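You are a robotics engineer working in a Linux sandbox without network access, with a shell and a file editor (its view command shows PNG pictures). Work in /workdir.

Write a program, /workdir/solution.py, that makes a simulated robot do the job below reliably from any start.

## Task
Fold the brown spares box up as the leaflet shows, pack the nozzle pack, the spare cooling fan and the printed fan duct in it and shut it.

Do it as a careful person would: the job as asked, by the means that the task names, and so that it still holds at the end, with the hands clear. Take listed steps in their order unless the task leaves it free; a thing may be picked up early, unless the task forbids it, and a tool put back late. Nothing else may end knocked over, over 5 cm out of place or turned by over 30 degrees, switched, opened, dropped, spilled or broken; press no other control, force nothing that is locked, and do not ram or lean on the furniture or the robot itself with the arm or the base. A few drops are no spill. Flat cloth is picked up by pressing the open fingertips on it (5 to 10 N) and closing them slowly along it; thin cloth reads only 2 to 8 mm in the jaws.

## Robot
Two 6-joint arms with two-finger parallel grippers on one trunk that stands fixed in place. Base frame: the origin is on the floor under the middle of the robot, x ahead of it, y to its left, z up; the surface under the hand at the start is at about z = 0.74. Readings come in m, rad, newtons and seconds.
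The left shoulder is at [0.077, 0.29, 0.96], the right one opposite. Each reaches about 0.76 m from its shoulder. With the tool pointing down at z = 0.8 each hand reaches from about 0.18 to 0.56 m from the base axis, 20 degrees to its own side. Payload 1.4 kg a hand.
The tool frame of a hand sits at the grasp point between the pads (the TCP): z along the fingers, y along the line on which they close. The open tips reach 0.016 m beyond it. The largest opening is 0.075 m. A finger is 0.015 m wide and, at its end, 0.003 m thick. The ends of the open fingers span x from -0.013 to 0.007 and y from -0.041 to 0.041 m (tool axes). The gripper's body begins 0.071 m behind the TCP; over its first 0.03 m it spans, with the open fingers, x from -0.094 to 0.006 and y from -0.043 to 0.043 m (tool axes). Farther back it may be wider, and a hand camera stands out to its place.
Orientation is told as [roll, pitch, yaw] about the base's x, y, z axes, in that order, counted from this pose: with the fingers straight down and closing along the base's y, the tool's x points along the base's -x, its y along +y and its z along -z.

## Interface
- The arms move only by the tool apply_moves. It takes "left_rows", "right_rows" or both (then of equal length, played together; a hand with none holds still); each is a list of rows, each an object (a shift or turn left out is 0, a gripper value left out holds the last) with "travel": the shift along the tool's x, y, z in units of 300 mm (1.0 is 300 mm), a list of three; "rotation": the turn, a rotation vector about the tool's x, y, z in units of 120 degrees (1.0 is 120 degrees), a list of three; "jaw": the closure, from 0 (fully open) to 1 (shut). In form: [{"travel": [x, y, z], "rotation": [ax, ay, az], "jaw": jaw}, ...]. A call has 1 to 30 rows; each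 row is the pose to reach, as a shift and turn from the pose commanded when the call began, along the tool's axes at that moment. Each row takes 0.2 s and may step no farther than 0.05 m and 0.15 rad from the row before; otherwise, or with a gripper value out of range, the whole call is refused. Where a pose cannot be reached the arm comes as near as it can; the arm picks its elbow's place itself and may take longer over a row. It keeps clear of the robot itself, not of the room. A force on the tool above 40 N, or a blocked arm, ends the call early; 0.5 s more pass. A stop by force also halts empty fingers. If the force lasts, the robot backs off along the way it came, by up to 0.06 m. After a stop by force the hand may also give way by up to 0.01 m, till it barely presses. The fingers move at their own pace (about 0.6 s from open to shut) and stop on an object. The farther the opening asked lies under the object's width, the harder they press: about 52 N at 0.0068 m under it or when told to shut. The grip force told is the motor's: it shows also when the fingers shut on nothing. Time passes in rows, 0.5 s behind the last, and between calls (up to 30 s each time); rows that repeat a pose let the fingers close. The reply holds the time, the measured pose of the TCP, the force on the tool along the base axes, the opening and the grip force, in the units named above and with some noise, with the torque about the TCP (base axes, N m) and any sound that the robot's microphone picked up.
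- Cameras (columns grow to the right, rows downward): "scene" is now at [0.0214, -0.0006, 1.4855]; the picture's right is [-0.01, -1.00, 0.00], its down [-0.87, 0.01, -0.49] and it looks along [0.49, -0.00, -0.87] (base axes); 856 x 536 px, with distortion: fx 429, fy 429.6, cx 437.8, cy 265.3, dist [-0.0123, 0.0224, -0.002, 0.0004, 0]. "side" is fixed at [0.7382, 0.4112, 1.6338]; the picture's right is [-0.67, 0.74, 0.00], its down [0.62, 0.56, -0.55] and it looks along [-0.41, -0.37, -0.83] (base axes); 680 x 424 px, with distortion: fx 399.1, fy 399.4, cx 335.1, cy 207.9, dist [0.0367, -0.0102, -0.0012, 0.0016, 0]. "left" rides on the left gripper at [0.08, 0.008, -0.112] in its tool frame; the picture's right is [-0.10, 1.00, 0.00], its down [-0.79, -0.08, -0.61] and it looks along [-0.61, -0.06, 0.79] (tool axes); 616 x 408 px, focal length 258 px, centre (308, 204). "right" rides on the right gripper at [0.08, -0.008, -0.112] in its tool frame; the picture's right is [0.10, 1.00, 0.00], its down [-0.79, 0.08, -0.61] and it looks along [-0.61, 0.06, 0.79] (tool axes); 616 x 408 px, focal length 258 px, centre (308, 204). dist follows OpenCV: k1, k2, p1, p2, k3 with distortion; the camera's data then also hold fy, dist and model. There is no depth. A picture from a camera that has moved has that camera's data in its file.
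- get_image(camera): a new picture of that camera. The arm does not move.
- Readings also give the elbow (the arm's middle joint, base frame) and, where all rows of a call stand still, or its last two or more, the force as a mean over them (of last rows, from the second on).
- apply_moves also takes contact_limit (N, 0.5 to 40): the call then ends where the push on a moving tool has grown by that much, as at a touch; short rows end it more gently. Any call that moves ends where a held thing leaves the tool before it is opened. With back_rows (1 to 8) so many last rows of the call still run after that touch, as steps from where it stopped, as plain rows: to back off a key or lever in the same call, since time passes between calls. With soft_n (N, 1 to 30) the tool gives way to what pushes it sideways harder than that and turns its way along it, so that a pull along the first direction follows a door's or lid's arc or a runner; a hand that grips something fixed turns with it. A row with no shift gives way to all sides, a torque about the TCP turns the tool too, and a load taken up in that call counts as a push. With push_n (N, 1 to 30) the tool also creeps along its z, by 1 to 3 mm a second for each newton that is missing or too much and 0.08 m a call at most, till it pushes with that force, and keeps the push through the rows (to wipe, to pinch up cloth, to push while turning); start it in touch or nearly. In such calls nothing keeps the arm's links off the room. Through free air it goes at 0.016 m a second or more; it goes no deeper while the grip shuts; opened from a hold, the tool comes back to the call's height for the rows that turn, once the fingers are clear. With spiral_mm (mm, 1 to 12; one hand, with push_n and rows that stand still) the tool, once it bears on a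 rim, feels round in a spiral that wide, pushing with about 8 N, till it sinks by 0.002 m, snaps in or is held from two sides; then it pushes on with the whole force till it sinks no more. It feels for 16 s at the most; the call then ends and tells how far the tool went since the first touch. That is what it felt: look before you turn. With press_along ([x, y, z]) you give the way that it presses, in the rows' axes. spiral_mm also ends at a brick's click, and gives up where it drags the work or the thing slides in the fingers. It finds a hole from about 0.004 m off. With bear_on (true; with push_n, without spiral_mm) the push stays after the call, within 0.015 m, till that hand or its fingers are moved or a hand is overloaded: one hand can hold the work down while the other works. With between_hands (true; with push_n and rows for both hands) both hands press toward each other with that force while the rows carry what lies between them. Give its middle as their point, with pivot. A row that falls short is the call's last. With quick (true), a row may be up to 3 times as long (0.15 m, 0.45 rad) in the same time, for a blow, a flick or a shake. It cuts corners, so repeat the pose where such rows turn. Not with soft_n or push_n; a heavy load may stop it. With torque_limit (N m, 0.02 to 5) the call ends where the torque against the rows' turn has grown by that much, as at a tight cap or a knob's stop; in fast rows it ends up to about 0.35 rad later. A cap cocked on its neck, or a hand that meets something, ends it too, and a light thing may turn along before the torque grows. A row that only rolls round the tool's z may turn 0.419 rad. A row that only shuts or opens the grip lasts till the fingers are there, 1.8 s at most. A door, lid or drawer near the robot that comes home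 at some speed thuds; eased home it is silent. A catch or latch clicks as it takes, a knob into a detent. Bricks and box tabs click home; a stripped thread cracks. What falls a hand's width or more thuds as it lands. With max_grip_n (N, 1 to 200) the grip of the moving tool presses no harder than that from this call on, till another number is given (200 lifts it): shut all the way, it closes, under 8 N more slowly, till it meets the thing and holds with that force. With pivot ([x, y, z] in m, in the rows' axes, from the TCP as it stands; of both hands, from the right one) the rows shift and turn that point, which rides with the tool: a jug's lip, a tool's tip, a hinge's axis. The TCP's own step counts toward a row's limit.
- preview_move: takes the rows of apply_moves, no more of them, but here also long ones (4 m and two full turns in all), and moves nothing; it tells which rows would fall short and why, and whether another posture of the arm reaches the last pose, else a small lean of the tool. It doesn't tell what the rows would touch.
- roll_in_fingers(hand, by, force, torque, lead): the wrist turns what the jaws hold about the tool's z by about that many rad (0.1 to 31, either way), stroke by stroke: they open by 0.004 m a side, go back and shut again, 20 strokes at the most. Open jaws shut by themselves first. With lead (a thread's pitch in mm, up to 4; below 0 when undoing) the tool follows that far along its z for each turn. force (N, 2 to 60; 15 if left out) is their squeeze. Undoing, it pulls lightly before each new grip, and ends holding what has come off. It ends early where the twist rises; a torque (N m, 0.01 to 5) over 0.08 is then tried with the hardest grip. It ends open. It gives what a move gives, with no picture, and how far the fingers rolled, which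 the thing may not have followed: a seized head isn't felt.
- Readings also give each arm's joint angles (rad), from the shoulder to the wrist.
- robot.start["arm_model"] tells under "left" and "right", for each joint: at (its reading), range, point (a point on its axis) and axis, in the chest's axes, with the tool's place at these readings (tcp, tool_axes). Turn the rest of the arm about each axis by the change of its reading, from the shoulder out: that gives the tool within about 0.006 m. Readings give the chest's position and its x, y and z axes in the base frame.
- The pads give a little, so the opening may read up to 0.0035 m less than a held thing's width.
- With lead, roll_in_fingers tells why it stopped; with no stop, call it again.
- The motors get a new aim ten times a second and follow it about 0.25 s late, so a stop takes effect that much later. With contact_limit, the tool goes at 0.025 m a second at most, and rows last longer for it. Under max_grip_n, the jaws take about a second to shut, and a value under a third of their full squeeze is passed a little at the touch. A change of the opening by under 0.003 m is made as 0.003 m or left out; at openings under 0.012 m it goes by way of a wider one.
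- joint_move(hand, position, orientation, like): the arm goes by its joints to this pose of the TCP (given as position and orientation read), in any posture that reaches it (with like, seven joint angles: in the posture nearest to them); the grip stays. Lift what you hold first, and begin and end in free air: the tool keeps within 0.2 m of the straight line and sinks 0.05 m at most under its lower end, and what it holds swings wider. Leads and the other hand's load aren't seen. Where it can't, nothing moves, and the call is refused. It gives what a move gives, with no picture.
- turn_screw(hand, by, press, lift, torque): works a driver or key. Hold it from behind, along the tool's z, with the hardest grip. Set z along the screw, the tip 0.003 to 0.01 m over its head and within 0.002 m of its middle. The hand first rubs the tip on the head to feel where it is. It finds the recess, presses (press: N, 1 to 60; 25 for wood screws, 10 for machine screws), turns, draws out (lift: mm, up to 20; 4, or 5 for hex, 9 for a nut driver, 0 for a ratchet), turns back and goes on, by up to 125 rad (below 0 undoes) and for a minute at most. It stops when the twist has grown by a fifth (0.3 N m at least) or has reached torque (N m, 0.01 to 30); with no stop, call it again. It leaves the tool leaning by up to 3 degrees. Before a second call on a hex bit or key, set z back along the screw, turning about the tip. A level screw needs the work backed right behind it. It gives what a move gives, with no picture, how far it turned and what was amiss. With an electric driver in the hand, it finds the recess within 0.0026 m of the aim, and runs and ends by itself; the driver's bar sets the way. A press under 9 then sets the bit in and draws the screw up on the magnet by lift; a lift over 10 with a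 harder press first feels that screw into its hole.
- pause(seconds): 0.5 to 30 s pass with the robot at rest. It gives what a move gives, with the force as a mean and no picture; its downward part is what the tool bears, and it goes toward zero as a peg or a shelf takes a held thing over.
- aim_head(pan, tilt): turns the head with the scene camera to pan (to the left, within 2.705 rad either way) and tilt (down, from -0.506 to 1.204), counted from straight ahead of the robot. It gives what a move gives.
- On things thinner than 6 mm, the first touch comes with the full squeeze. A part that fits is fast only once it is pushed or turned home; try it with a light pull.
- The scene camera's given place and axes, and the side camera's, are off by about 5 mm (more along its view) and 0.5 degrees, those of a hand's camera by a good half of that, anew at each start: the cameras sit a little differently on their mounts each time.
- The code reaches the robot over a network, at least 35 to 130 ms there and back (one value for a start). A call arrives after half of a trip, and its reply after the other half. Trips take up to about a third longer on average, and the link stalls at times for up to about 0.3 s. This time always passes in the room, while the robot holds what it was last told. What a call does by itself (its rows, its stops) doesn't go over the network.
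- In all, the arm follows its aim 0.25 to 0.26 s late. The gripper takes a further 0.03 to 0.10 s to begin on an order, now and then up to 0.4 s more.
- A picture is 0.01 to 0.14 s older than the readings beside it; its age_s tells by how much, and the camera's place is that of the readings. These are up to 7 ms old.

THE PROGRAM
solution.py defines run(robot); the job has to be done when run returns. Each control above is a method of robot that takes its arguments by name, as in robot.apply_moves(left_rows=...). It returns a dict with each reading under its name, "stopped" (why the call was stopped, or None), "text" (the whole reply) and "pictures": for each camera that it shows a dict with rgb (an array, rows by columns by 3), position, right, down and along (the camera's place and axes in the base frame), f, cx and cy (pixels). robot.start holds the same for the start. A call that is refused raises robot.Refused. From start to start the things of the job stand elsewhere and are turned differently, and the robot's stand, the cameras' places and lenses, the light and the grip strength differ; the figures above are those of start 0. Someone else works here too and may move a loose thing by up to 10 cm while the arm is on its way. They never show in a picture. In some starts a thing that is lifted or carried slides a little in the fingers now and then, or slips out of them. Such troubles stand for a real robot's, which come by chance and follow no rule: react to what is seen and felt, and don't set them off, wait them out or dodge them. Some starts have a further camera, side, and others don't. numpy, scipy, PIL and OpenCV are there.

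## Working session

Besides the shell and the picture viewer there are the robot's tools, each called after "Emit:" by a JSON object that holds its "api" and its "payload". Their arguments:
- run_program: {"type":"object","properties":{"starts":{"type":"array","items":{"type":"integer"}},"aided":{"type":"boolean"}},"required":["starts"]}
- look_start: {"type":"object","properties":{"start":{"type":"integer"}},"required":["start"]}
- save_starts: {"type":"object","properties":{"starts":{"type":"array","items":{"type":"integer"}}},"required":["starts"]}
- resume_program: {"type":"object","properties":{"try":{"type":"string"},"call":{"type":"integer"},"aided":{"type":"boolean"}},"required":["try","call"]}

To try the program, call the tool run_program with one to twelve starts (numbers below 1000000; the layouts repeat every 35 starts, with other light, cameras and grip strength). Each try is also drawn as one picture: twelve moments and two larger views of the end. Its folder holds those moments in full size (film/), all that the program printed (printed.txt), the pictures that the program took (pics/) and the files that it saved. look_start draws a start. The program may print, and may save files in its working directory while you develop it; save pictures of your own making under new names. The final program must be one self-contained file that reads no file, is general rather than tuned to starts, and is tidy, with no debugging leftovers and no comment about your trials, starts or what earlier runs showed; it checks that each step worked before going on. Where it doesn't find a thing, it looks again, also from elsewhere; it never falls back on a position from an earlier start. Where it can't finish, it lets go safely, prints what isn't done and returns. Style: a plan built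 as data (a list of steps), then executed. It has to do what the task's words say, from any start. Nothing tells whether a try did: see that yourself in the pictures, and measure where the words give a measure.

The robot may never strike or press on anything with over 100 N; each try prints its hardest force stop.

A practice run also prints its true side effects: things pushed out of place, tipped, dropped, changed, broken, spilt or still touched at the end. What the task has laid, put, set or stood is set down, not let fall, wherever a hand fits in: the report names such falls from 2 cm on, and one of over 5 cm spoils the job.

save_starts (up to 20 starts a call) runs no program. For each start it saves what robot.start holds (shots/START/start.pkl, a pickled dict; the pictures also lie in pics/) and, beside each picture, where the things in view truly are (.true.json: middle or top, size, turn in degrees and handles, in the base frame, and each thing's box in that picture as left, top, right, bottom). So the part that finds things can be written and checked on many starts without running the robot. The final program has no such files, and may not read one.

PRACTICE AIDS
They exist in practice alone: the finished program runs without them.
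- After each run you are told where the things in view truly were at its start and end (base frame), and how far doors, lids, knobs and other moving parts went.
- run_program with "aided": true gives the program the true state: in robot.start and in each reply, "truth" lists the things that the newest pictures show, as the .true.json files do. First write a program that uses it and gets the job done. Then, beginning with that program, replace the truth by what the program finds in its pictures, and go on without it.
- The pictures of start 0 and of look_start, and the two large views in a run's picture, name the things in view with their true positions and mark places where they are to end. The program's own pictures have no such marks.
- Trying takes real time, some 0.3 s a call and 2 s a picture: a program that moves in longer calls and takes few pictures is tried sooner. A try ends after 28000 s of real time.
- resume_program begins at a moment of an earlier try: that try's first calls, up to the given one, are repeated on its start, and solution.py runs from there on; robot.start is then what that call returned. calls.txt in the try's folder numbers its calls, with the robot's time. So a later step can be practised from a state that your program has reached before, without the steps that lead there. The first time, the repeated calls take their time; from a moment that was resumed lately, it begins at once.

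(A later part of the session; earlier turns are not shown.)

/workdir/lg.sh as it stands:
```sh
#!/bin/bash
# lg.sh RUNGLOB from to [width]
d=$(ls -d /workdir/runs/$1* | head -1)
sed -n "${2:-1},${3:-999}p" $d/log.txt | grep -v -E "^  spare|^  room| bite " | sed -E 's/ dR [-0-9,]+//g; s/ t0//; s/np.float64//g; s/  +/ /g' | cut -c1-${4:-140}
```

```bash
cd /workdir && sed -n 1,56p runs/074_start62/log.txt | grep -v look | cut -c1-110; ./lg.sh 074_start51 296 312 170; ./lg.sh 074_start60 1 500 130 | sed -n '/^-- 21 /,/^-- 22 /p' | grep -v look
```

```text
-- 0 find the things @0
  box 0.93 460,194,740 8
  room 0.107 0.688,0.275,-3.960 board 0.75 596,-106,740 75 edge 0.295
  spare nozzle pack 0.63 684,-129,749 80
  spare cooling fan 0.66 517,-86,749 80
  spare fan duct 0.34 617,-112,749 76
  room 0.115 0.684,0.275,-3.960 board 0.75 589,-105,740 75 edge 0.291
  spare nozzle pack 0.66 680,-126,749 80
  spare cooling fan 0.65 511,-84,749 76
  spare fan duct 0.45 609,-112,749 68
== mark 0 call 8 t=9
-- 1 gauge the left arm @8
== mark 1 call 21 t=39
  box 0.94 460,195,740 7
  room 0.108 0.688,0.276,-3.960 board 0.76 594,-106,740 75 edge 0.295
  spare nozzle pack 0.67 684,-127,749 80
  spare cooling fan 0.67 517,-86,749 76
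  spare fan duct 0.41 599,-106,749 264
  room 0.117 0.684,0.276,-3.960 board 0.74 588,-106,740 75 edge 0.291
  spare nozzle pack 0.62 675,-128,749 76
  spare cooling fan 0.65 510,-85,749 80
  spare fan duct 0.37 608,-111,749 76
  room 0.118 0.676,0.272,-3.960 board 0.73 585,-107,740 75 edge 0.287
  spare nozzle pack 0.61 673,-128,749 80
  spare cooling fan 0.66 507,-85,749 84
  spare fan duct 0.29 609,-111,749 76
  room 0.116 0.684,0.272,-3.960 board 0.74 590,-108,740 75 edge 0.291
  spare nozzle pack 0.63 677,-129,749 76
  spare cooling fan 0.65 512,-87,749 80
  spare fan duct 0.40 610,-111,749 76
!! SETBACK the leaflet, the board or a spare is not to be seen search < survey
 32 at l:-127,301,239 e 0,-1,0 dR -0,0,-0 F -1,-0,-1 g75/0 | r:-247,-649,238 e -0,1,-0 dR 0,0,0 F 1,-2,1 g75/0
  box 0.93 460,194,740 7
  room 0.117 0.681,0.272,-3.960 board 0.74 590,-108,740 75 edge 0.291
  spare nozzle pack 0.63 679,-129,749 76
  spare cooling fan 0.63 513,-87,749 80
  spare fan duct 0.48 609,-112,749 76
  box 0.93 459,194,740 7
  room 0.111 0.688,0.275,-3.960 board 0.75 596,-108,740 75 edge 0.295
  spare nozzle pack 0.63 685,-129,749 76
  spare cooling fan 0.67 516,-86,749 80
  spare fan duct 0.40 615,-112,749 76
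  room 0.118 0.680,0.275,-3.960 board 0.74 588,-106,740 75 edge 0.291
  spare nozzle pack 0.63 675,-128,749 76
  spare cooling fan 0.65 510,-85,749 80
 pin ((0, -65.7, 50.4), 0, -45, 0) 0.49
 look 380 r 352/508 0,-2,-0 [18/37] flap=66/59
381 pinned r:3,-66,53 e 3,-1,2 F -3,-2,12 g0/43 | box -2,-1,-0 y0 
383 swept l:-1,144,127 e -1,2,-3 F 2,2,-1 g62/0 | r:3,-66,53 e 3,-1,2 F -4,-2,11 g0/43 | box -2,-1,1 y0 t1 lid=4
385 swept 0.1,-0.6,-0.2 l:1,71,128 e 1,-0,-0 F 3,2,-0 g62/0 | r:3,-66,53 e 3,-1,2 F -3,-2,12 g0/43 | box -2,-1,1 y0 lid=7 back=87
389 swept -0.7,-2.8,-1.8 l:3,45,95 e 3,1,1 F 1,0,1 g62/0 | r:3,-66,53 e 3,-1,2 F -2,-2,12 g0/43 | box -2,-1,-0 y0 lid=33 back=91
393 swept -0.8,-1.2,-2.7 l:-2,43,86 e -2,-2,-1 F -1,1,3 g55/0 | r:3,-66,53 e 3,-1,2 F -3,-3,10 g0/43 | box -2,-1,-0 y0 lid=39
396 off l:1,175,106 e 1,-0,-1 F -2,-1,0 g55/0 | r:-1,-93,107 e -1,1,-1 F 6,4,-2 g0/42 | box -2,-1,1 y0 lid=20 back=48
 look 397 l 73/179 0,-0,-1 [0/0] flap=66/59
!! SETBACK the box is not as it was thought to be look < stand_lid
397 at l:1,176,106 e 1,1,-1 F -2,-1,0 g55/0 | r:-1,-93,107 e -1,1,-1 F 6,4,-2 g0/42 | box -2,-1,1 y0 
 box 0.93 424,181,740 1
 look 406 l 407/520 2,0,-0 [30/30] 
-- 21 fold a wing in @328
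 pinch wingR start 0 inset 3 b0.0 0 -1 0 45 [50. 44. 42.]
333 bent l:82,182,1 e 3,0,-0 F 3,1,20 g36/0 | box -4,0,1 y1 
335 off l:79,182,57 e 0,-0,1 F 0,-0,-2 g52/0 | box -6,0,1 y2 
 pinch wingR start 6 inset 3 b0.0 -10 1 0 45 [52. 44. 41.]
341 bent l:76,170,-1 e -3,-2,-3 F -1,1,26 g36/0 | box -5,-0,1 y1 
343 off l:80,171,58 e 1,-1,1 F -0,1,-1 g52/0 | box -5,-1,1 y1 flap=60
 pinch wingR start 2 inset 3 b0.0 0 1 -15 45 [50. 43. 42.]
349 bent l:77,182,0 e -2,0,-1 F 1,1,24 g37/0 | box -5,-1,1 y0 wingR=13
351 off l:80,181,58 e 1,-1,1 F -1,1,-1 g52/0 | box -5,-1,1 y0 
 pinch wingR start 11 inset 23 b0.0 0 -1 0 50 [87. 50. 47.]
 >> 358 stopped in row 13 (left hand): the held thing left the tool; the commanded pose is now the measured one
359 off l:53,182,57 e -6,0,-10 F -4,-0,-2 g75/0 | box -9,-2,1 y2 wingR=36
 pinch wingR start 36 inset 30 b0.0 0 1 0 60 [106. 32. 37.]
366 bent l:47,180,0 e -4,-2,-1 F -0,-1,23 g33/0 | box -5,-1,1 y0 wingR=113
368 off l:53,182,57 e 1,-0,0 F -0,-0,-1 g63/0 | box -5,-1,1 y0 wingR=66
 pinch wingR start 67 inset 45 b0.0 0 1 0 60 [163. 30. 18.]
374 bent l:36,180,1 e -1,-2,-0 F -0,-0,23 g14/0 | box -6,-1,1 y-0 wingR=167
376 off l:38,179,58 e 1,-3,1 F -1,0,-3 g59/0 | box -6,-1,1 y-0 wingR=100
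== mark 21 call 377 t=1145
-- 22 lift the lid @377
```

```bash
cd /workdir && ls runs/074_start62/ov | head -12 | tr '\n' ' '; cat src/30_vision.py | sed -n 1,60p; python3 - <<'EOF'
import cv2,glob,numpy as np
f=sorted(glob.glob('runs/074_start62/ov/*scene*'))[0]; im=cv2.imread(f); c=im[150:330,380:680]
cv2.imwrite('tmp/a.png',cv2.resize(c,None,fx=3,fy=3,interpolation=cv2.INTER_NEAREST))
r=c[...,::-1].astype(float); w=(2*r[...,0]-r[...,1]-r[...,2])/(r.sum(-1)+20); i=np.unravel_index(cv2.blur(w,(9,9)).argmax(),w.shape); print(i); print((w[i[0]-14:i[0]+15:2,i[1]-14:i[1]+15:2]*100).astype(int)); print(r[i])
EOF
```

```text
005_scene.png 010_left.png 012_left.png 014_left.png 016_left.png 018_left.png 020_left.png 025_scene.png 039_left.png 048_scene.png 055_left.png 061_left.png # ---------------------------------------------------------------- pictures

CELL = 8              # pixels to a cell of the grid that tells where the robot shows


def warmth(rgb):
    """About 0.22 on card, 0 on grey things and below that on the mat, in light and shade alike."""
    return (2 * rgb[..., 0] - rgb[..., 1] - rgb[..., 2]) / (rgb.sum(-1) + 20)


def white_balance(picture):
    """Gains that take a camera's colour cast off the grey things in its picture."""
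    rgb = Camera(picture).image
    grey = rgb[(abs(warmth(rgb)) < 0.13) & (abs(warmth(np.roll(rgb, -1, -1))) < 0.07) & (rgb.sum(-1) > 200)]
    return 1 / np.median(grey / grey.mean(1, keepdims=True), 0) if len(grey) > 2000 else 1.0


class Camera:
    def __init__(self, picture, gains=1.0):
        self.p = np.array(picture["position"], float)
        self.R = squared_up([picture["right"], picture["down"], picture["along"]])
        self.told = self.p, self.R
        self.f = np.array([picture["f"], picture.get("fy", picture["f"])])
        self.centre = np.array([picture["cx"], picture["cy"]]) - 0.5
        self.dist = np.array(picture.get("dist", np.zeros(5)), float)
        self.image = cv2.GaussianBlur(np.float32(picture["rgb"] * np.ones(3) * gains), (0, 0), 0.6)
        self.size = np.array(self.image.shape[1::-1])
        self.robot = np.zeros(self.size[::-1] // CELL + 1, np.uint8)

    def project(self, points):
        local = (points - self.p) @ self.R
        depth = np.maximum(local[..., 2], 1e-3)
        x, y = local[..., 0] / depth, local[..., 1] / depth
        k1, k2, p1, p2, k3 = self.dist
        r2 = np.minimum(x * x + y * y, 3)
        swell = 1 + k1 * r2 + k2 * r2 ** 2 + k3 * r2 ** 3
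        return np.stack([x * swell + 2 * p1 * x * y + p2 * (r2 + 2 * x * x),
                         y * swell + p1 * (r2 + 2 * y * y) + 2 * p2 * x * y], -1) * self.f + self.centre

    def sees(self, points, border=4):
        uv = self.project(points)
        ahead = (points - self.p) @ self.R[:, 2] > np.maximum(0.03, 0.45 * norm(points - self.p))
        return ahead & (uv > border).all(-1) & (uv < self.size - 1 - border).all(-1)

    def rays(self, uv):
        matrix = np.array([[self.f[0], 0, self.centre[0]], [0, self.f[1], self.centre[1]], [0, 0, 1]])
        flat = cv2.undistortPoints(np.array(uv, float).reshape(-1, 1, 2), matrix, self.dist).reshape(-1, 2)
        return np.c_[flat, np.ones(len(flat))] @ self.R.T

    def mark_robot(self, hidden):
        cells = np.moveaxis(np.indices(self.robot.shape)[::-1], 0, -1)
        covered = hidden(self.p, self.p + self.rays((cells + 0.5) * CELL)).reshape(self.robot.shape)
        self.robot = cv2.dilate(covered.astype(np.uint8), np.ones((5, 5), np.uint8))

    def shows_robot(self, uv):
        cells = np.clip(uv, 0, self.size - 1).astype(int) // CELL
        return self.robot[cells[..., 1], cells[..., 0]] > 0

    def colours(self, uv):
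        uv = uv.astype(np.float32)
(np.int64(84), np.int64(125))
[[ 20  19  19  19  17  14  11   7  -2 -14 -25 -25 -22 -18 -10]
 [ 20  20  18  18  19  19  17  16  15  13  11   2  -9 -13   6]
 [ 21  20  19  19  19  20  20  20  19  18  18  15  13  15  20]
 [ 22  20  21  21  22  22  20  20  20  20  19  19  18  20  21]
 [ 21  20  20  22  28  35  32  26  23  22  20  20  19  20  20]
 [ 19  19  19  23  39  58  57  50  44  35  26  21  21  20  20]
 [ 19  19  20  27  50  65  67  66  63  57  35  23  22  22  22]
 [ 19  19  21  33  45  50  52  60  65  60  31  22  21  23  23]
 [ 21  21  27  39  44  43  45  47  47  46  27  21  20  21  22]
 [ 23  25  35  41  43  44  43  45  44  41  25  21  21  20  21]
 [ 23  31  39  43  45  45  45  46  45  41  24  20  20  20  21]
 [ 21  31  39  41  43  43  46  47  45  40  25  21  21  20  19]
 [ 21  41  58  46  38  40  42  44  43  39  25  24  22  21  21]
 [ 21  21  23  33  48  58  54  45  39  32  25  22  21  22  22]
 [ 22  23  22  21  20  21  24  36  49  24  21  21  21  21  22]]
[232. 129.  66.]
```

View /workdir/tmp/a.png

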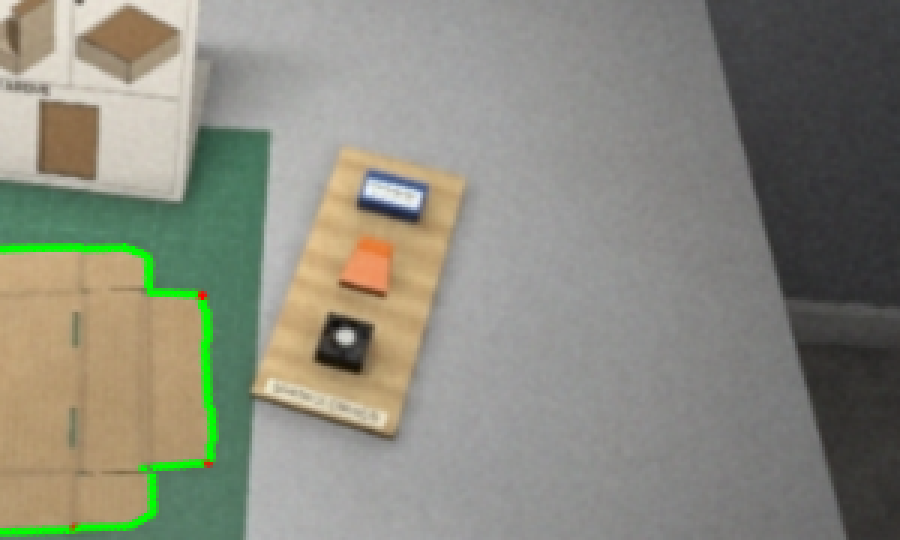

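Emit:
{"api": "save_starts", "payload": {"starts": [70,71,72,73,74,75,77,78,81,82,83,84,86,90,93,94,95,97,98,62]}}

```text
shots/70: start.pkl, pics/000_scene.true.json, pics/000_right.true.json, pics/000_left.true.json, pics/000_side.true.json
shots/71: start.pkl, pics/000_scene.true.json, pics/000_right.true.json, pics/000_left.true.json, pics/000_side.true.json
shots/72: start.pkl, pics/000_scene.true.json, pics/000_right.true.json, pics/000_left.true.json, pics/000_side.true.json
shots/73: start.pkl, pics/000_scene.true.json, pics/000_right.true.json, pics/000_left.true.json, pics/000_side.true.json
shots/74: start.pkl, pics/000_scene.true.json, pics/000_right.true.json, pics/000_left.true.json, pics/000_side.true.json
shots/75: start.pkl, pics/000_scene.true.json, pics/000_right.true.json, pics/000_left.true.json, pics/000_side.true.json
shots/77: start.pkl, pics/000_scene.true.json, pics/000_right.true.json, pics/000_left.true.json, pics/000_side.true.json
shots/78: start.pkl, pics/000_scene.true.json, pics/000_right.true.json, pics/000_left.true.json, pics/000_side.true.json
shots/81: start.pkl, pics/000_scene.true.json, pics/000_right.true.json, pics/000_left.true.json, pics/000_side.true.json
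shots/82: start.pkl, pics/000_scene.true.json, pics/000_right.true.json, pics/000_left.true.json, pics/000_side.true.json
shots/83: start.pkl, pics/000_scene.true.json, pics/000_right.true.json, pics/000_left.true.json, pics/000_side.true.json
shots/84: start.pkl, pics/000_scene.true.json, pics/000_right.true.json, pics/000_left.true.json, pics/000_side.true.json
shots/86: start.pkl, pics/000_scene.true.json, pics/000_right.true.json, pics/000_left.true.json, pics/000_side.true.json
shots/90: start.pkl, pics/000_scene.true.json, pics/000_right.true.json, pics/000_left.true.json, pics/000_side.true.json
shots/93: start.pkl, pics/000_scene.true.json, pics/000_right.true.json, pics/000_left.true.json, pics/000_side.true.json
shots/94: start.pkl, pics/000_scene.true.json, pics/000_right.true.json, pics/000_left.true.json, pics/000_side.true.json
shots/95: start.pkl, pics/000_scene.true.json, pics/000_right.true.json, pics/000_left.true.json, pics/000_side.true.json
shots/97: start.pkl, pics/000_scene.true.json, pics/000_right.true.json, pics/000_left.true.json, pics/000_side.true.json
shots/98: start.pkl, pics/000_scene.true.json, pics/000_right.true.json, pics/000_left.true.json, pics/000_side.true.json
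shots/62: start.pkl, pics/000_scene.true.json, pics/000_right.true.json, pics/000_left.true.json, pics/000_side.true.json
```

```bash
cd /workdir && wc -l src/* && cat build.sh && cat final.py
```

```text
    78 src/00_head.py
   167 src/10_box.py
   155 src/20_arm.py
   156 src/30_vision.py
   234 src/40_belief.py
   106 src/45_room.py
   127 src/47_find.py
   262 src/50_rig.py
   160 src/55_survey.py
   537 src/60_fold.py
   162 src/70_pack.py
   157 src/90_plan.py
     8 src/99_run.py
  2309 total
#!/bin/bash
# build.sh [exp file]: solution.py = src/* (+ dev harness + experiment)
cd /workdir; if [ -n "$1" ]; then cat $(ls src/*.py | grep -v 99_) exp/_dev.py "$1" > solution.py; else cat src/*.py > solution.py; fi
python3 -m py_compile solution.py
#!/usr/bin/env python3
"""final.py [out]: src/* without the dev calls -> solution.py"""
import glob,re,sys,ast
text=''.join(open(f).read() for f in sorted(glob.glob('/workdir/src/*.py')))
lines=[l for l in text.split('\n') if not re.match(r'\s*(log|trace|seen_log|setback_log)\(',l)]
text=re.sub(r'\n{4,}','\n\n\n','\n'.join(lines)).rstrip()+'\n'
ast.parse(text); open(sys.argv[1] if len(sys.argv)>1 else '/workdir/solution.py','w').write(text)
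print(len(text.split('\n')),'lines; longest',max(map(len,text.split('\n'))),'; over 120:',sum(len(l)>120 for l in text.split('\n')))
```

```bash
cd /workdir && cat src/00_head.py src/10_box.py src/20_arm.py
```

```text
"""Fold the spares box as its leaflet shows, pack the three spares in it and shut it."""
import re
from contextlib import suppress
from functools import partial
from itertools import product

import cv2
import numpy as np
from scipy.spatial.transform import Rotation

HANDS = ("left", "right")
OTHER = {"left": "right", "right": "left"}
TABLE = 0.74
X, Y, Z = np.eye(3)


class Setback(Exception):
    """A step did not work out; the message says what is amiss."""


class Slipped(Setback):
    """What the fingers held has left them."""


# ---------------------------------------------------------------- geometry

def sin(degrees):
    return np.sin(np.radians(degrees))


def cos(degrees):
    return np.cos(np.radians(degrees))


def norm(v):
    return np.linalg.norm(v, axis=-1)


def unit(v):
    v = np.asarray(v, float)
    return v / np.maximum(norm(v), 1e-12)[..., None]


def skew(a):
    return np.array([[0, -a[2], a[1]], [a[2], 0, -a[0]], [-a[1], a[0], 0.0]])


def turn(vector):
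    """Rotation matrix of a rotation vector (rad)."""
    angle = np.sqrt(np.dot(vector, vector))
    if angle < 1e-9:
        return np.eye(3)
    k = skew(np.asarray(vector) / angle)
    return np.eye(3) + np.sin(angle) * k + (1 - np.cos(angle)) * k @ k


def about(axis, degrees):
    return turn(np.asarray(axis, float) * np.radians(degrees))


def rotvec(R):
    v = np.array([R[2, 1] - R[1, 2], R[0, 2] - R[2, 0], R[1, 0] - R[0, 1]]) / 2
    s, c = np.sqrt(v @ v), (R[0, 0] + R[1, 1] + R[2, 2] - 1) / 2
    if c < -0.99:
        return Rotation.from_matrix(R).as_rotvec()
    return v * (np.arctan2(s, c) / s if s > 1e-9 else 1.0)


def squared_up(columns):
    u, _, v = np.linalg.svd(np.array(columns, float).T)
    return u @ v


def read_pose(reply, hand):
    turned = Rotation.from_euler("xyz", reply[hand + "_orientation"]).as_matrix()
    return np.array(reply[hand + "_position"], float), turned @ np.diag([-1.0, 1.0, -1.0])


# ---------------------------------------------------------------- the box's cutting pattern
# Box frame: origin in the middle of the bottom, x along its length, y toward the lid, z up.

CARD = 0.0028


def mirrored(points):
    return [(-x, y) for x, y in reversed(points)]


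def whole(half):
    return half + mirrored(half)


SIDE = [(86.5, -65.7), (135.7, -65.7), (135.7, 65.7), (86.5, 65.7)]
FRONT_EAR = [(90, -125), (124.2, -125), (134, -105.7), (134, -65.7), (90, -65.7)]
BACK_EAR = [(90, 65.7), (134, 65.7), (134, 103.3), (123.7, 122), (90, 122)]
WING = [(82, 124.5), (91, 127), (100.4, 134.6), (110.8, 147.6), (122.5, 168), (122.5, 224), (82, 239)]

# name: panel it hangs on, middle of its crease, direction away from the crease, outline (mm, lying flat)
PANELS = {
    "base": (None, (0, 0), (0, 0), whole([(86.5, -69.1), (86.5, 69.2)])),
    "sideL": ("base", (-86.5, 0), (-1, 0), mirrored(SIDE)),
    "sideR": ("base", (86.5, 0), (1, 0), SIDE),
    "fearL": ("sideL", (-112, -65.7), (0, -1), mirrored(FRONT_EAR)),
    "fearR": ("sideR", (112, -65.7), (0, -1), FRONT_EAR),
    "bearL": ("sideL", (-112, 65.7), (0, 1), mirrored(BACK_EAR)),
    "bearR": ("sideR", (112, 65.7), (0, 1), BACK_EAR),
    "front": ("base", (0, -69.1), (0, -1), whole([(86.5, -118), (86.5, -69.1)])),
    "top": ("front", (0, -118), (0, -1), whole([(84, -124.7), (84, -118)])),
    "inner": ("top", (0, -124.7), (0, -1), whole([(81, -171.5), (84, -124.7)])),
    "back": ("base", (0, 69.2), (0, 1), whole([(86.5, 69.2), (86.5, 118.1)])),
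    "lid": ("back", (0, 118.1), (0, 1), whole([(82.4, 118.1), (82.4, 246.2)])),
    "wingL": ("lid", (-82, 182), (-1, 0), mirrored(WING)),
    "wingR": ("lid", (82, 182), (1, 0), WING),
    "flap": ("lid", (0, 246.2), (0, 1), whole([(77, 246.2), (65.5, 286)])),
}
NAMES = list(PANELS)
INDEX = {name: i for i, name in enumerate(NAMES)}
PARENT = [INDEX.get(p[0], -1) for p in PANELS.values()]
PIVOT = np.array([(*p[1], 0) for p in PANELS.values()]) / 1000
AWAY = np.array([(*p[2], 0) for p in PANELS.values()], float)
AXIS = np.cross(AWAY, Z)
OUTLINE = [np.array(p[3]) / 1000 for p in PANELS.values()]


def carried():
    """carried()[i, j]: folding crease i moves panel j."""
    table = np.eye(len(NAMES), dtype=bool)
    for j in range(1, len(NAMES)):
        table[:, j] |= table[:, PARENT[j]]
    return table


def moved_by(name):
    return [other for other, moved in zip(NAMES, CARRIES[INDEX[name]]) if moved]


def half_planes(outline):
    along = np.roll(outline, -1, 0) - outline
    normals = unit(np.stack([along[:, 1], -along[:, 0]], 1))
    return normals, (normals * outline).sum(1)


CARRIES = carried()
BOUNDS = [half_planes(o) for o in OUTLINE]


def edge_samples(step=0.004):
    """Points along all panel edges: panel number, place, outward normal."""
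    rows = []
    for i, outline in enumerate(OUTLINE):
        for a, b, normal in zip(outline, np.roll(outline, -1, 0), BOUNDS[i][0]):
            count = max(1, int(norm(b - a) / step))
            for share in (np.arange(count) + 0.5) / count:
                p = a + (b - a) * share
                on_tab = NAMES[i] == "inner" and p[1] < -0.171 and 0.032 < abs(p[0]) < 0.065
                rows.append((i, *(p + normal * 0.0025 * on_tab), 0, *normal, 0))
    rows = np.array(rows)
    return rows[:, 0].astype(int), rows[:, 1:4], rows[:, 4:7]


EDGE_PANEL, EDGE_POINT, EDGE_NORMAL = edge_samples()


class Box:
    """The box at one pose with one set of crease angles (rad)."""

    def __init__(self, p, R, angles):
        self.p, self.R, self.angles = np.array(p, float), R, np.array(angles, float)
        turns, shifts = [R], [self.p]
        for i in range(1, len(NAMES)):
            fold = turn(AXIS[i] * angles[i])
            turns.append(turns[PARENT[i]] @ fold)
            shifts.append(turns[PARENT[i]] @ (PIVOT[i] - fold @ PIVOT[i]) + shifts[PARENT[i]])
        self.turns, self.shifts = np.array(turns), np.array(shifts)

    def __getitem__(self, name):
        return np.degrees(self.angles[INDEX[name]])

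    @property
    def yaw(self):
        return np.degrees(np.arctan2(self.R[1, 0], self.R[0, 0]))

    def folded(self, **degrees):
        angles = self.angles.copy()
        for name, angle in degrees.items():
            angles[INDEX[name]] = np.radians(angle)
        return Box(self.p, self.R, angles)

    def at(self, *mm, on="base"):
        """Where a point of the flat pattern (mm) now is."""
        return self.turns[INDEX[on]] @ np.array(mm) / 1000 + self.shifts[INDEX[on]]

    def corners(self, name):
        return OUTLINE[INDEX[name]] @ self.turns[INDEX[name], :, :2].T + self.shifts[INDEX[name]]

    def flat(self):
        """Names of the panels that lie on the table."""
        return [name for i, name in enumerate(NAMES) if (abs(self.angles[CARRIES[:, i]]) < 0.1).all()]

    def cast(self, eye, points, skip=None):
        """First panel on the rays from eye through points, and how far along (1 is at the point)."""
        nearest, panel = np.full(len(points), np.inf), np.full(len(points), -1)
        for i, (normals, limits) in enumerate(BOUNDS):
            origin, rays = (eye - self.shifts[i]) @ self.turns[i], (points - eye) @ self.turns[i]
            share = (np.sign(origin[2]) * CARD / 2 - origin[2]) / np.where(abs(rays[:, 2]) < 1e-9, 1e-9, rays[:, 2])
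            hit = (share > 0) & (share < nearest)
            hit &= ((origin[:2] + share[:, None] * rays[:, :2]) @ normals.T < limits).all(1)
            if skip is not None:
                hit &= skip != i
            nearest[hit], panel[hit] = share[hit], i
        return panel, nearest

    def distance(self, points, skip=()):
        """Distance of each point from the card."""
        least = np.full(points.shape[:-1], np.inf)
        for i, (normals, limits) in enumerate(BOUNDS):
            if NAMES[i] not in skip:
                local = (points - self.shifts[i]) @ self.turns[i]
                beside = norm(np.maximum(local[..., :2] @ normals.T - limits, 0))
                least = np.minimum(least, np.hypot(beside, np.maximum(abs(local[..., 2]) - CARD / 2, 0)))
        return least


class Crease:
    """A place on a crease, with angles counted from the plane of the panel that it hangs on."""

    def __init__(self, box, name, along=0.0):
        i = INDEX[name]
        parent = box.turns[PARENT[i]]
        self.axis, self.out, self.up = parent @ AXIS[i], parent @ AWAY[i], parent[:, 2]
        self.origin = box.turns[i] @ (PIVOT[i] + abs(AXIS[i]) * along / 1000) + box.shifts[i]

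    def way(self, angle):
        return self.out * cos(angle) + self.up * sin(angle)

    def at(self, radius, angle=0.0, above=0.0):
        """A point (mm) of the panel when it stands at this angle."""
        return self.origin + (self.way(angle) * radius + self.way(angle + 90) * above) / 1000

    def astride(self, angle, inner, pitch=0.0):
        """Tool axes with the hand out along the panel and the finger `inner` on its inner face."""
        z, y = -self.way(angle), inner * self.way(angle + 90)
        return np.column_stack([np.cross(y, z), y, z]) @ about(Y, pitch)


# ---------------------------------------------------------------- arms

JOINTS = [0, 1, 3, 4, 5, 6]                       # of the seven told, the third is fixed
SERVO = np.array([80, 80, 80, 10, 10, 10.0])      # N m per rad
REACH = 0.016                                     # fingertips beyond the TCP
OPEN = 0.075

# What is estimated of an arm, with its spread at the outset.
ERRORS = {
    "zero": np.radians([1.5, 1.5, 1.5, 2, 2, 2]),                 # joint zeros
    "foot": np.array([0.007, 0.007, 0.005, 0.01, 0.01, 0.01]),    # place of the arm's foot
    "mount": np.array([0.003, 0.003, 0.003, 0.006, 0.006, 0.006]),  # hand camera
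    "flex": np.array([1e-6, 0.0007, 0.0015, 0.004, 0.006, 1e-6]),   # rad per N m between motor and link
    "play": np.array([0.002, 0.0015, 0.0015, 0.003, 0.004, 0.004]),  # the rest, valid near one posture
}
USUAL_FLEX = np.array([0.001, 0.001, 0.0012, 0.012, 0.012, 0.012])
FRICTION = np.array([0.0032, 0.0062, 0.0055, 0.004, 0.0038, 0.0038])    # rad by which a joint trails
BACKLASH = np.array([0.003, 0, 0, 0, 0.001, 0.0005])


def damped(J, error):
    """A bounded least-squares step of the joints."""
    step = np.linalg.solve(J.T @ J + 5e-5 * np.eye(6), J.T @ error)
    return step * 0.4 / max(0.4, abs(step).max())


class Arm:
    """Kinematics of one arm, as read and as it truly is."""

    def __init__(self, hand, start):
        model, chest = start["arm_model"][hand], np.array(start["chest position"], float)
        self.hand = hand
        self.rest = np.array(model["at"])[JOINTS]
        self.limits = np.array(model["range"])[JOINTS].T
        self.points = np.array(model["point"])[JOINTS] + chest
        self.axes = unit(np.array(model["axis"])[JOINTS])
        self.tcp, self.tool = np.array(model["tcp"]) + chest, squared_up(model["tool_axes"])
        self.skews = np.array([skew(a) for a in self.axes])
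        self.errors = {name: np.zeros(6) for name in ERRORS}
        p, R = read_pose(start, hand)
        camera = Camera(start["pictures"][hand])
        self.eye, self.eye_axes = R.T @ (camera.p - p), R.T @ camera.R
        self.read(start)
        self.aim_here()
        self.adrift = False          # a stop leaves the commanded pose known only roughly

    def read(self, reply):
        self.q = np.array(reply[self.hand + "_joint angles"])[JOINTS]
        self.told = read_pose(reply, self.hand)
        self.gap = reply[self.hand + "_finger_gap"]
        self.grip = reply[self.hand + "_grip_force"]
        self.force = np.array(reply[self.hand + "_contact_force"])

    def aim_here(self):
        self.wanted, self.lead = self.q.copy(), np.zeros(6)
        self.aim, self.aim_pose = self.q.copy(), self.told

    def rows(self, path):
        """Rows that take the joints along the path, each aimed ahead by what its friction holds back."""
        (origin, axes), rows, self.aims = self.aim_pose, [], []
        for q, gap in path:
            self.lead = np.clip(self.lead + 2.5 * (q - self.wanted), -FRICTION, FRICTION)
            self.wanted, self.aim = q, np.clip(q + self.lead, self.limits[0] + 0.005, self.limits[1] - 0.005)
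            p, R = self.aim_pose = self.chain(self.aim)[:2]
            self.aims.append((self.wanted, self.aim, self.aim_pose))
            rows.append({"travel": (axes.T @ (p - origin) / 0.3).tolist(),
                         "rotation": (rotvec(axes.T @ R) / np.radians(120)).tolist(),
                         "jaw": float(np.clip(1 - gap / OPEN, 0, 1))})
        return rows

    def facing(self, bearing):
        """An easy posture with the arm turned this way (rad)."""
        here = np.arctan2(*np.cross(self.axes[1], Z)[1::-1])
        first = self.rest[0] + (bearing - here) * np.sign(self.axes[0, 2])
        return np.array([first, 0.4, 1.4, 1.3, 1.57, 0.0])

    def chain(self, q):
        """TCP, tool axes, joint points and joint axes by the model alone."""
        d = (q - self.rest)[:, None, None]
        steps = np.eye(3) + np.sin(d) * self.skews + (1 - np.cos(d)) * self.skews @ self.skews
        R, t, points, axes = np.eye(3), np.zeros(3), np.empty((6, 3)), np.empty((6, 3))
        for i in range(6):
            points[i], axes[i] = R @ self.points[i] + t, R @ self.axes[i]
            R = R @ steps[i]
            t = points[i] - R @ self.points[i]
        return R @ self.tcp + t, R @ self.tool, points, axes

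    @staticmethod
    def jacobian(point, points, axes):
        r = point - points
        sweep = axes[:, [1, 2, 0]] * r[:, [2, 0, 1]] - axes[:, [2, 0, 1]] * r[:, [1, 2, 0]]
        return np.vstack([sweep.T, axes.T])

    def weight(self, q):
        """Torque of the arm's own weight on each joint."""
        _, R, at, axes = self.chain(q)
        places = np.array([at[0], (at[1] + at[2]) / 2, (at[2] + at[3]) / 2, (at[3] + at[4]) / 2, at[5],
                           at[5] + 0.04 * R[:, 2]])
        weights = 9.81 * np.array([0, 1.47, 0.98, 0.47, 0.4, 0.6])
        borne = np.cumsum(weights[::-1])[::-1, None]
        lever = np.cumsum((places * weights[:, None])[::-1], 0)[::-1] - borne * at
        return axes[:, 1] * lever[:, 0] - axes[:, 0] * lever[:, 1]

    def load(self, q, aim):
        return self.weight(q) - SERVO * (aim - q)

    def slip(self, q, aim):
        """How far the links stand from their motors."""
        e = self.errors
        slack = BACKLASH * np.tanh((aim - q) / 0.002)
        return e["zero"] + e["play"] + (USUAL_FLEX + e["flex"]) * self.load(q, aim) - slack

    def true_chain(self, q, aim=None):
        p, R, points, axes = self.chain(q + self.slip(q, q if aim is None else aim))
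        foot, tilt = self.points[0], turn(self.errors["foot"][3:])
        shift = foot + self.errors["foot"][:3]
        return tilt @ (p - foot) + shift, tilt @ R, (points - foot) @ tilt.T + shift, axes @ tilt.T

    def pose(self):
        return self.true_chain(self.q, self.aim)[:2]

    def solve(self, p, R, q, margin=0.03):
        """Readings at which the tool truly has this pose, and what is left to go (m)."""
        foot, tilt = self.points[0], turn(self.errors["foot"][3:])
        p, R = tilt.T @ (p - foot - self.errors["foot"][:3]) + foot, tilt.T @ R
        low, high = self.limits[0] + margin, self.limits[1] - margin
        for _ in range(2):
            slip, last = self.slip(q, q), np.inf
            for _ in range(30):
                here, axes_here, points, axes = self.chain(q + slip)
                error = np.r_[p - here, 0.2 * rotvec(R @ axes_here.T)]
                left = norm(error)
                if left < 5e-5 or abs(last - left) < 1e-5:
                    break
                J = self.jacobian(here, points, axes) * np.array([1, 1, 1, 0.2, 0.2, 0.2])[:, None]
                step = damped(J, error)
                stuck = (q <= low) & (step < 0) | (q >= high) & (step > 0)
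                if stuck.any():
                    step = damped(J * ~stuck, error)
                q, last = np.clip(q + step, low, high), left
            if left > 0.01:
                break
        return q, left

    def straining(self, q, point, force, torque):
        """How far beyond q to aim so that the tool exerts this force at point, and this torque."""
        _, _, points, axes = self.true_chain(q)
        return self.jacobian(point, points, axes).T @ np.r_[force, torque] * (1 / SERVO + USUAL_FLEX)

    def stiffness(self, point):
        """Force per shift at a point of the tool."""
        J = self.jacobian(point, *self.true_chain(self.q)[2:])[:3]
        return np.linalg.inv(J * (1 / SERVO + USUAL_FLEX) @ J.T)
```

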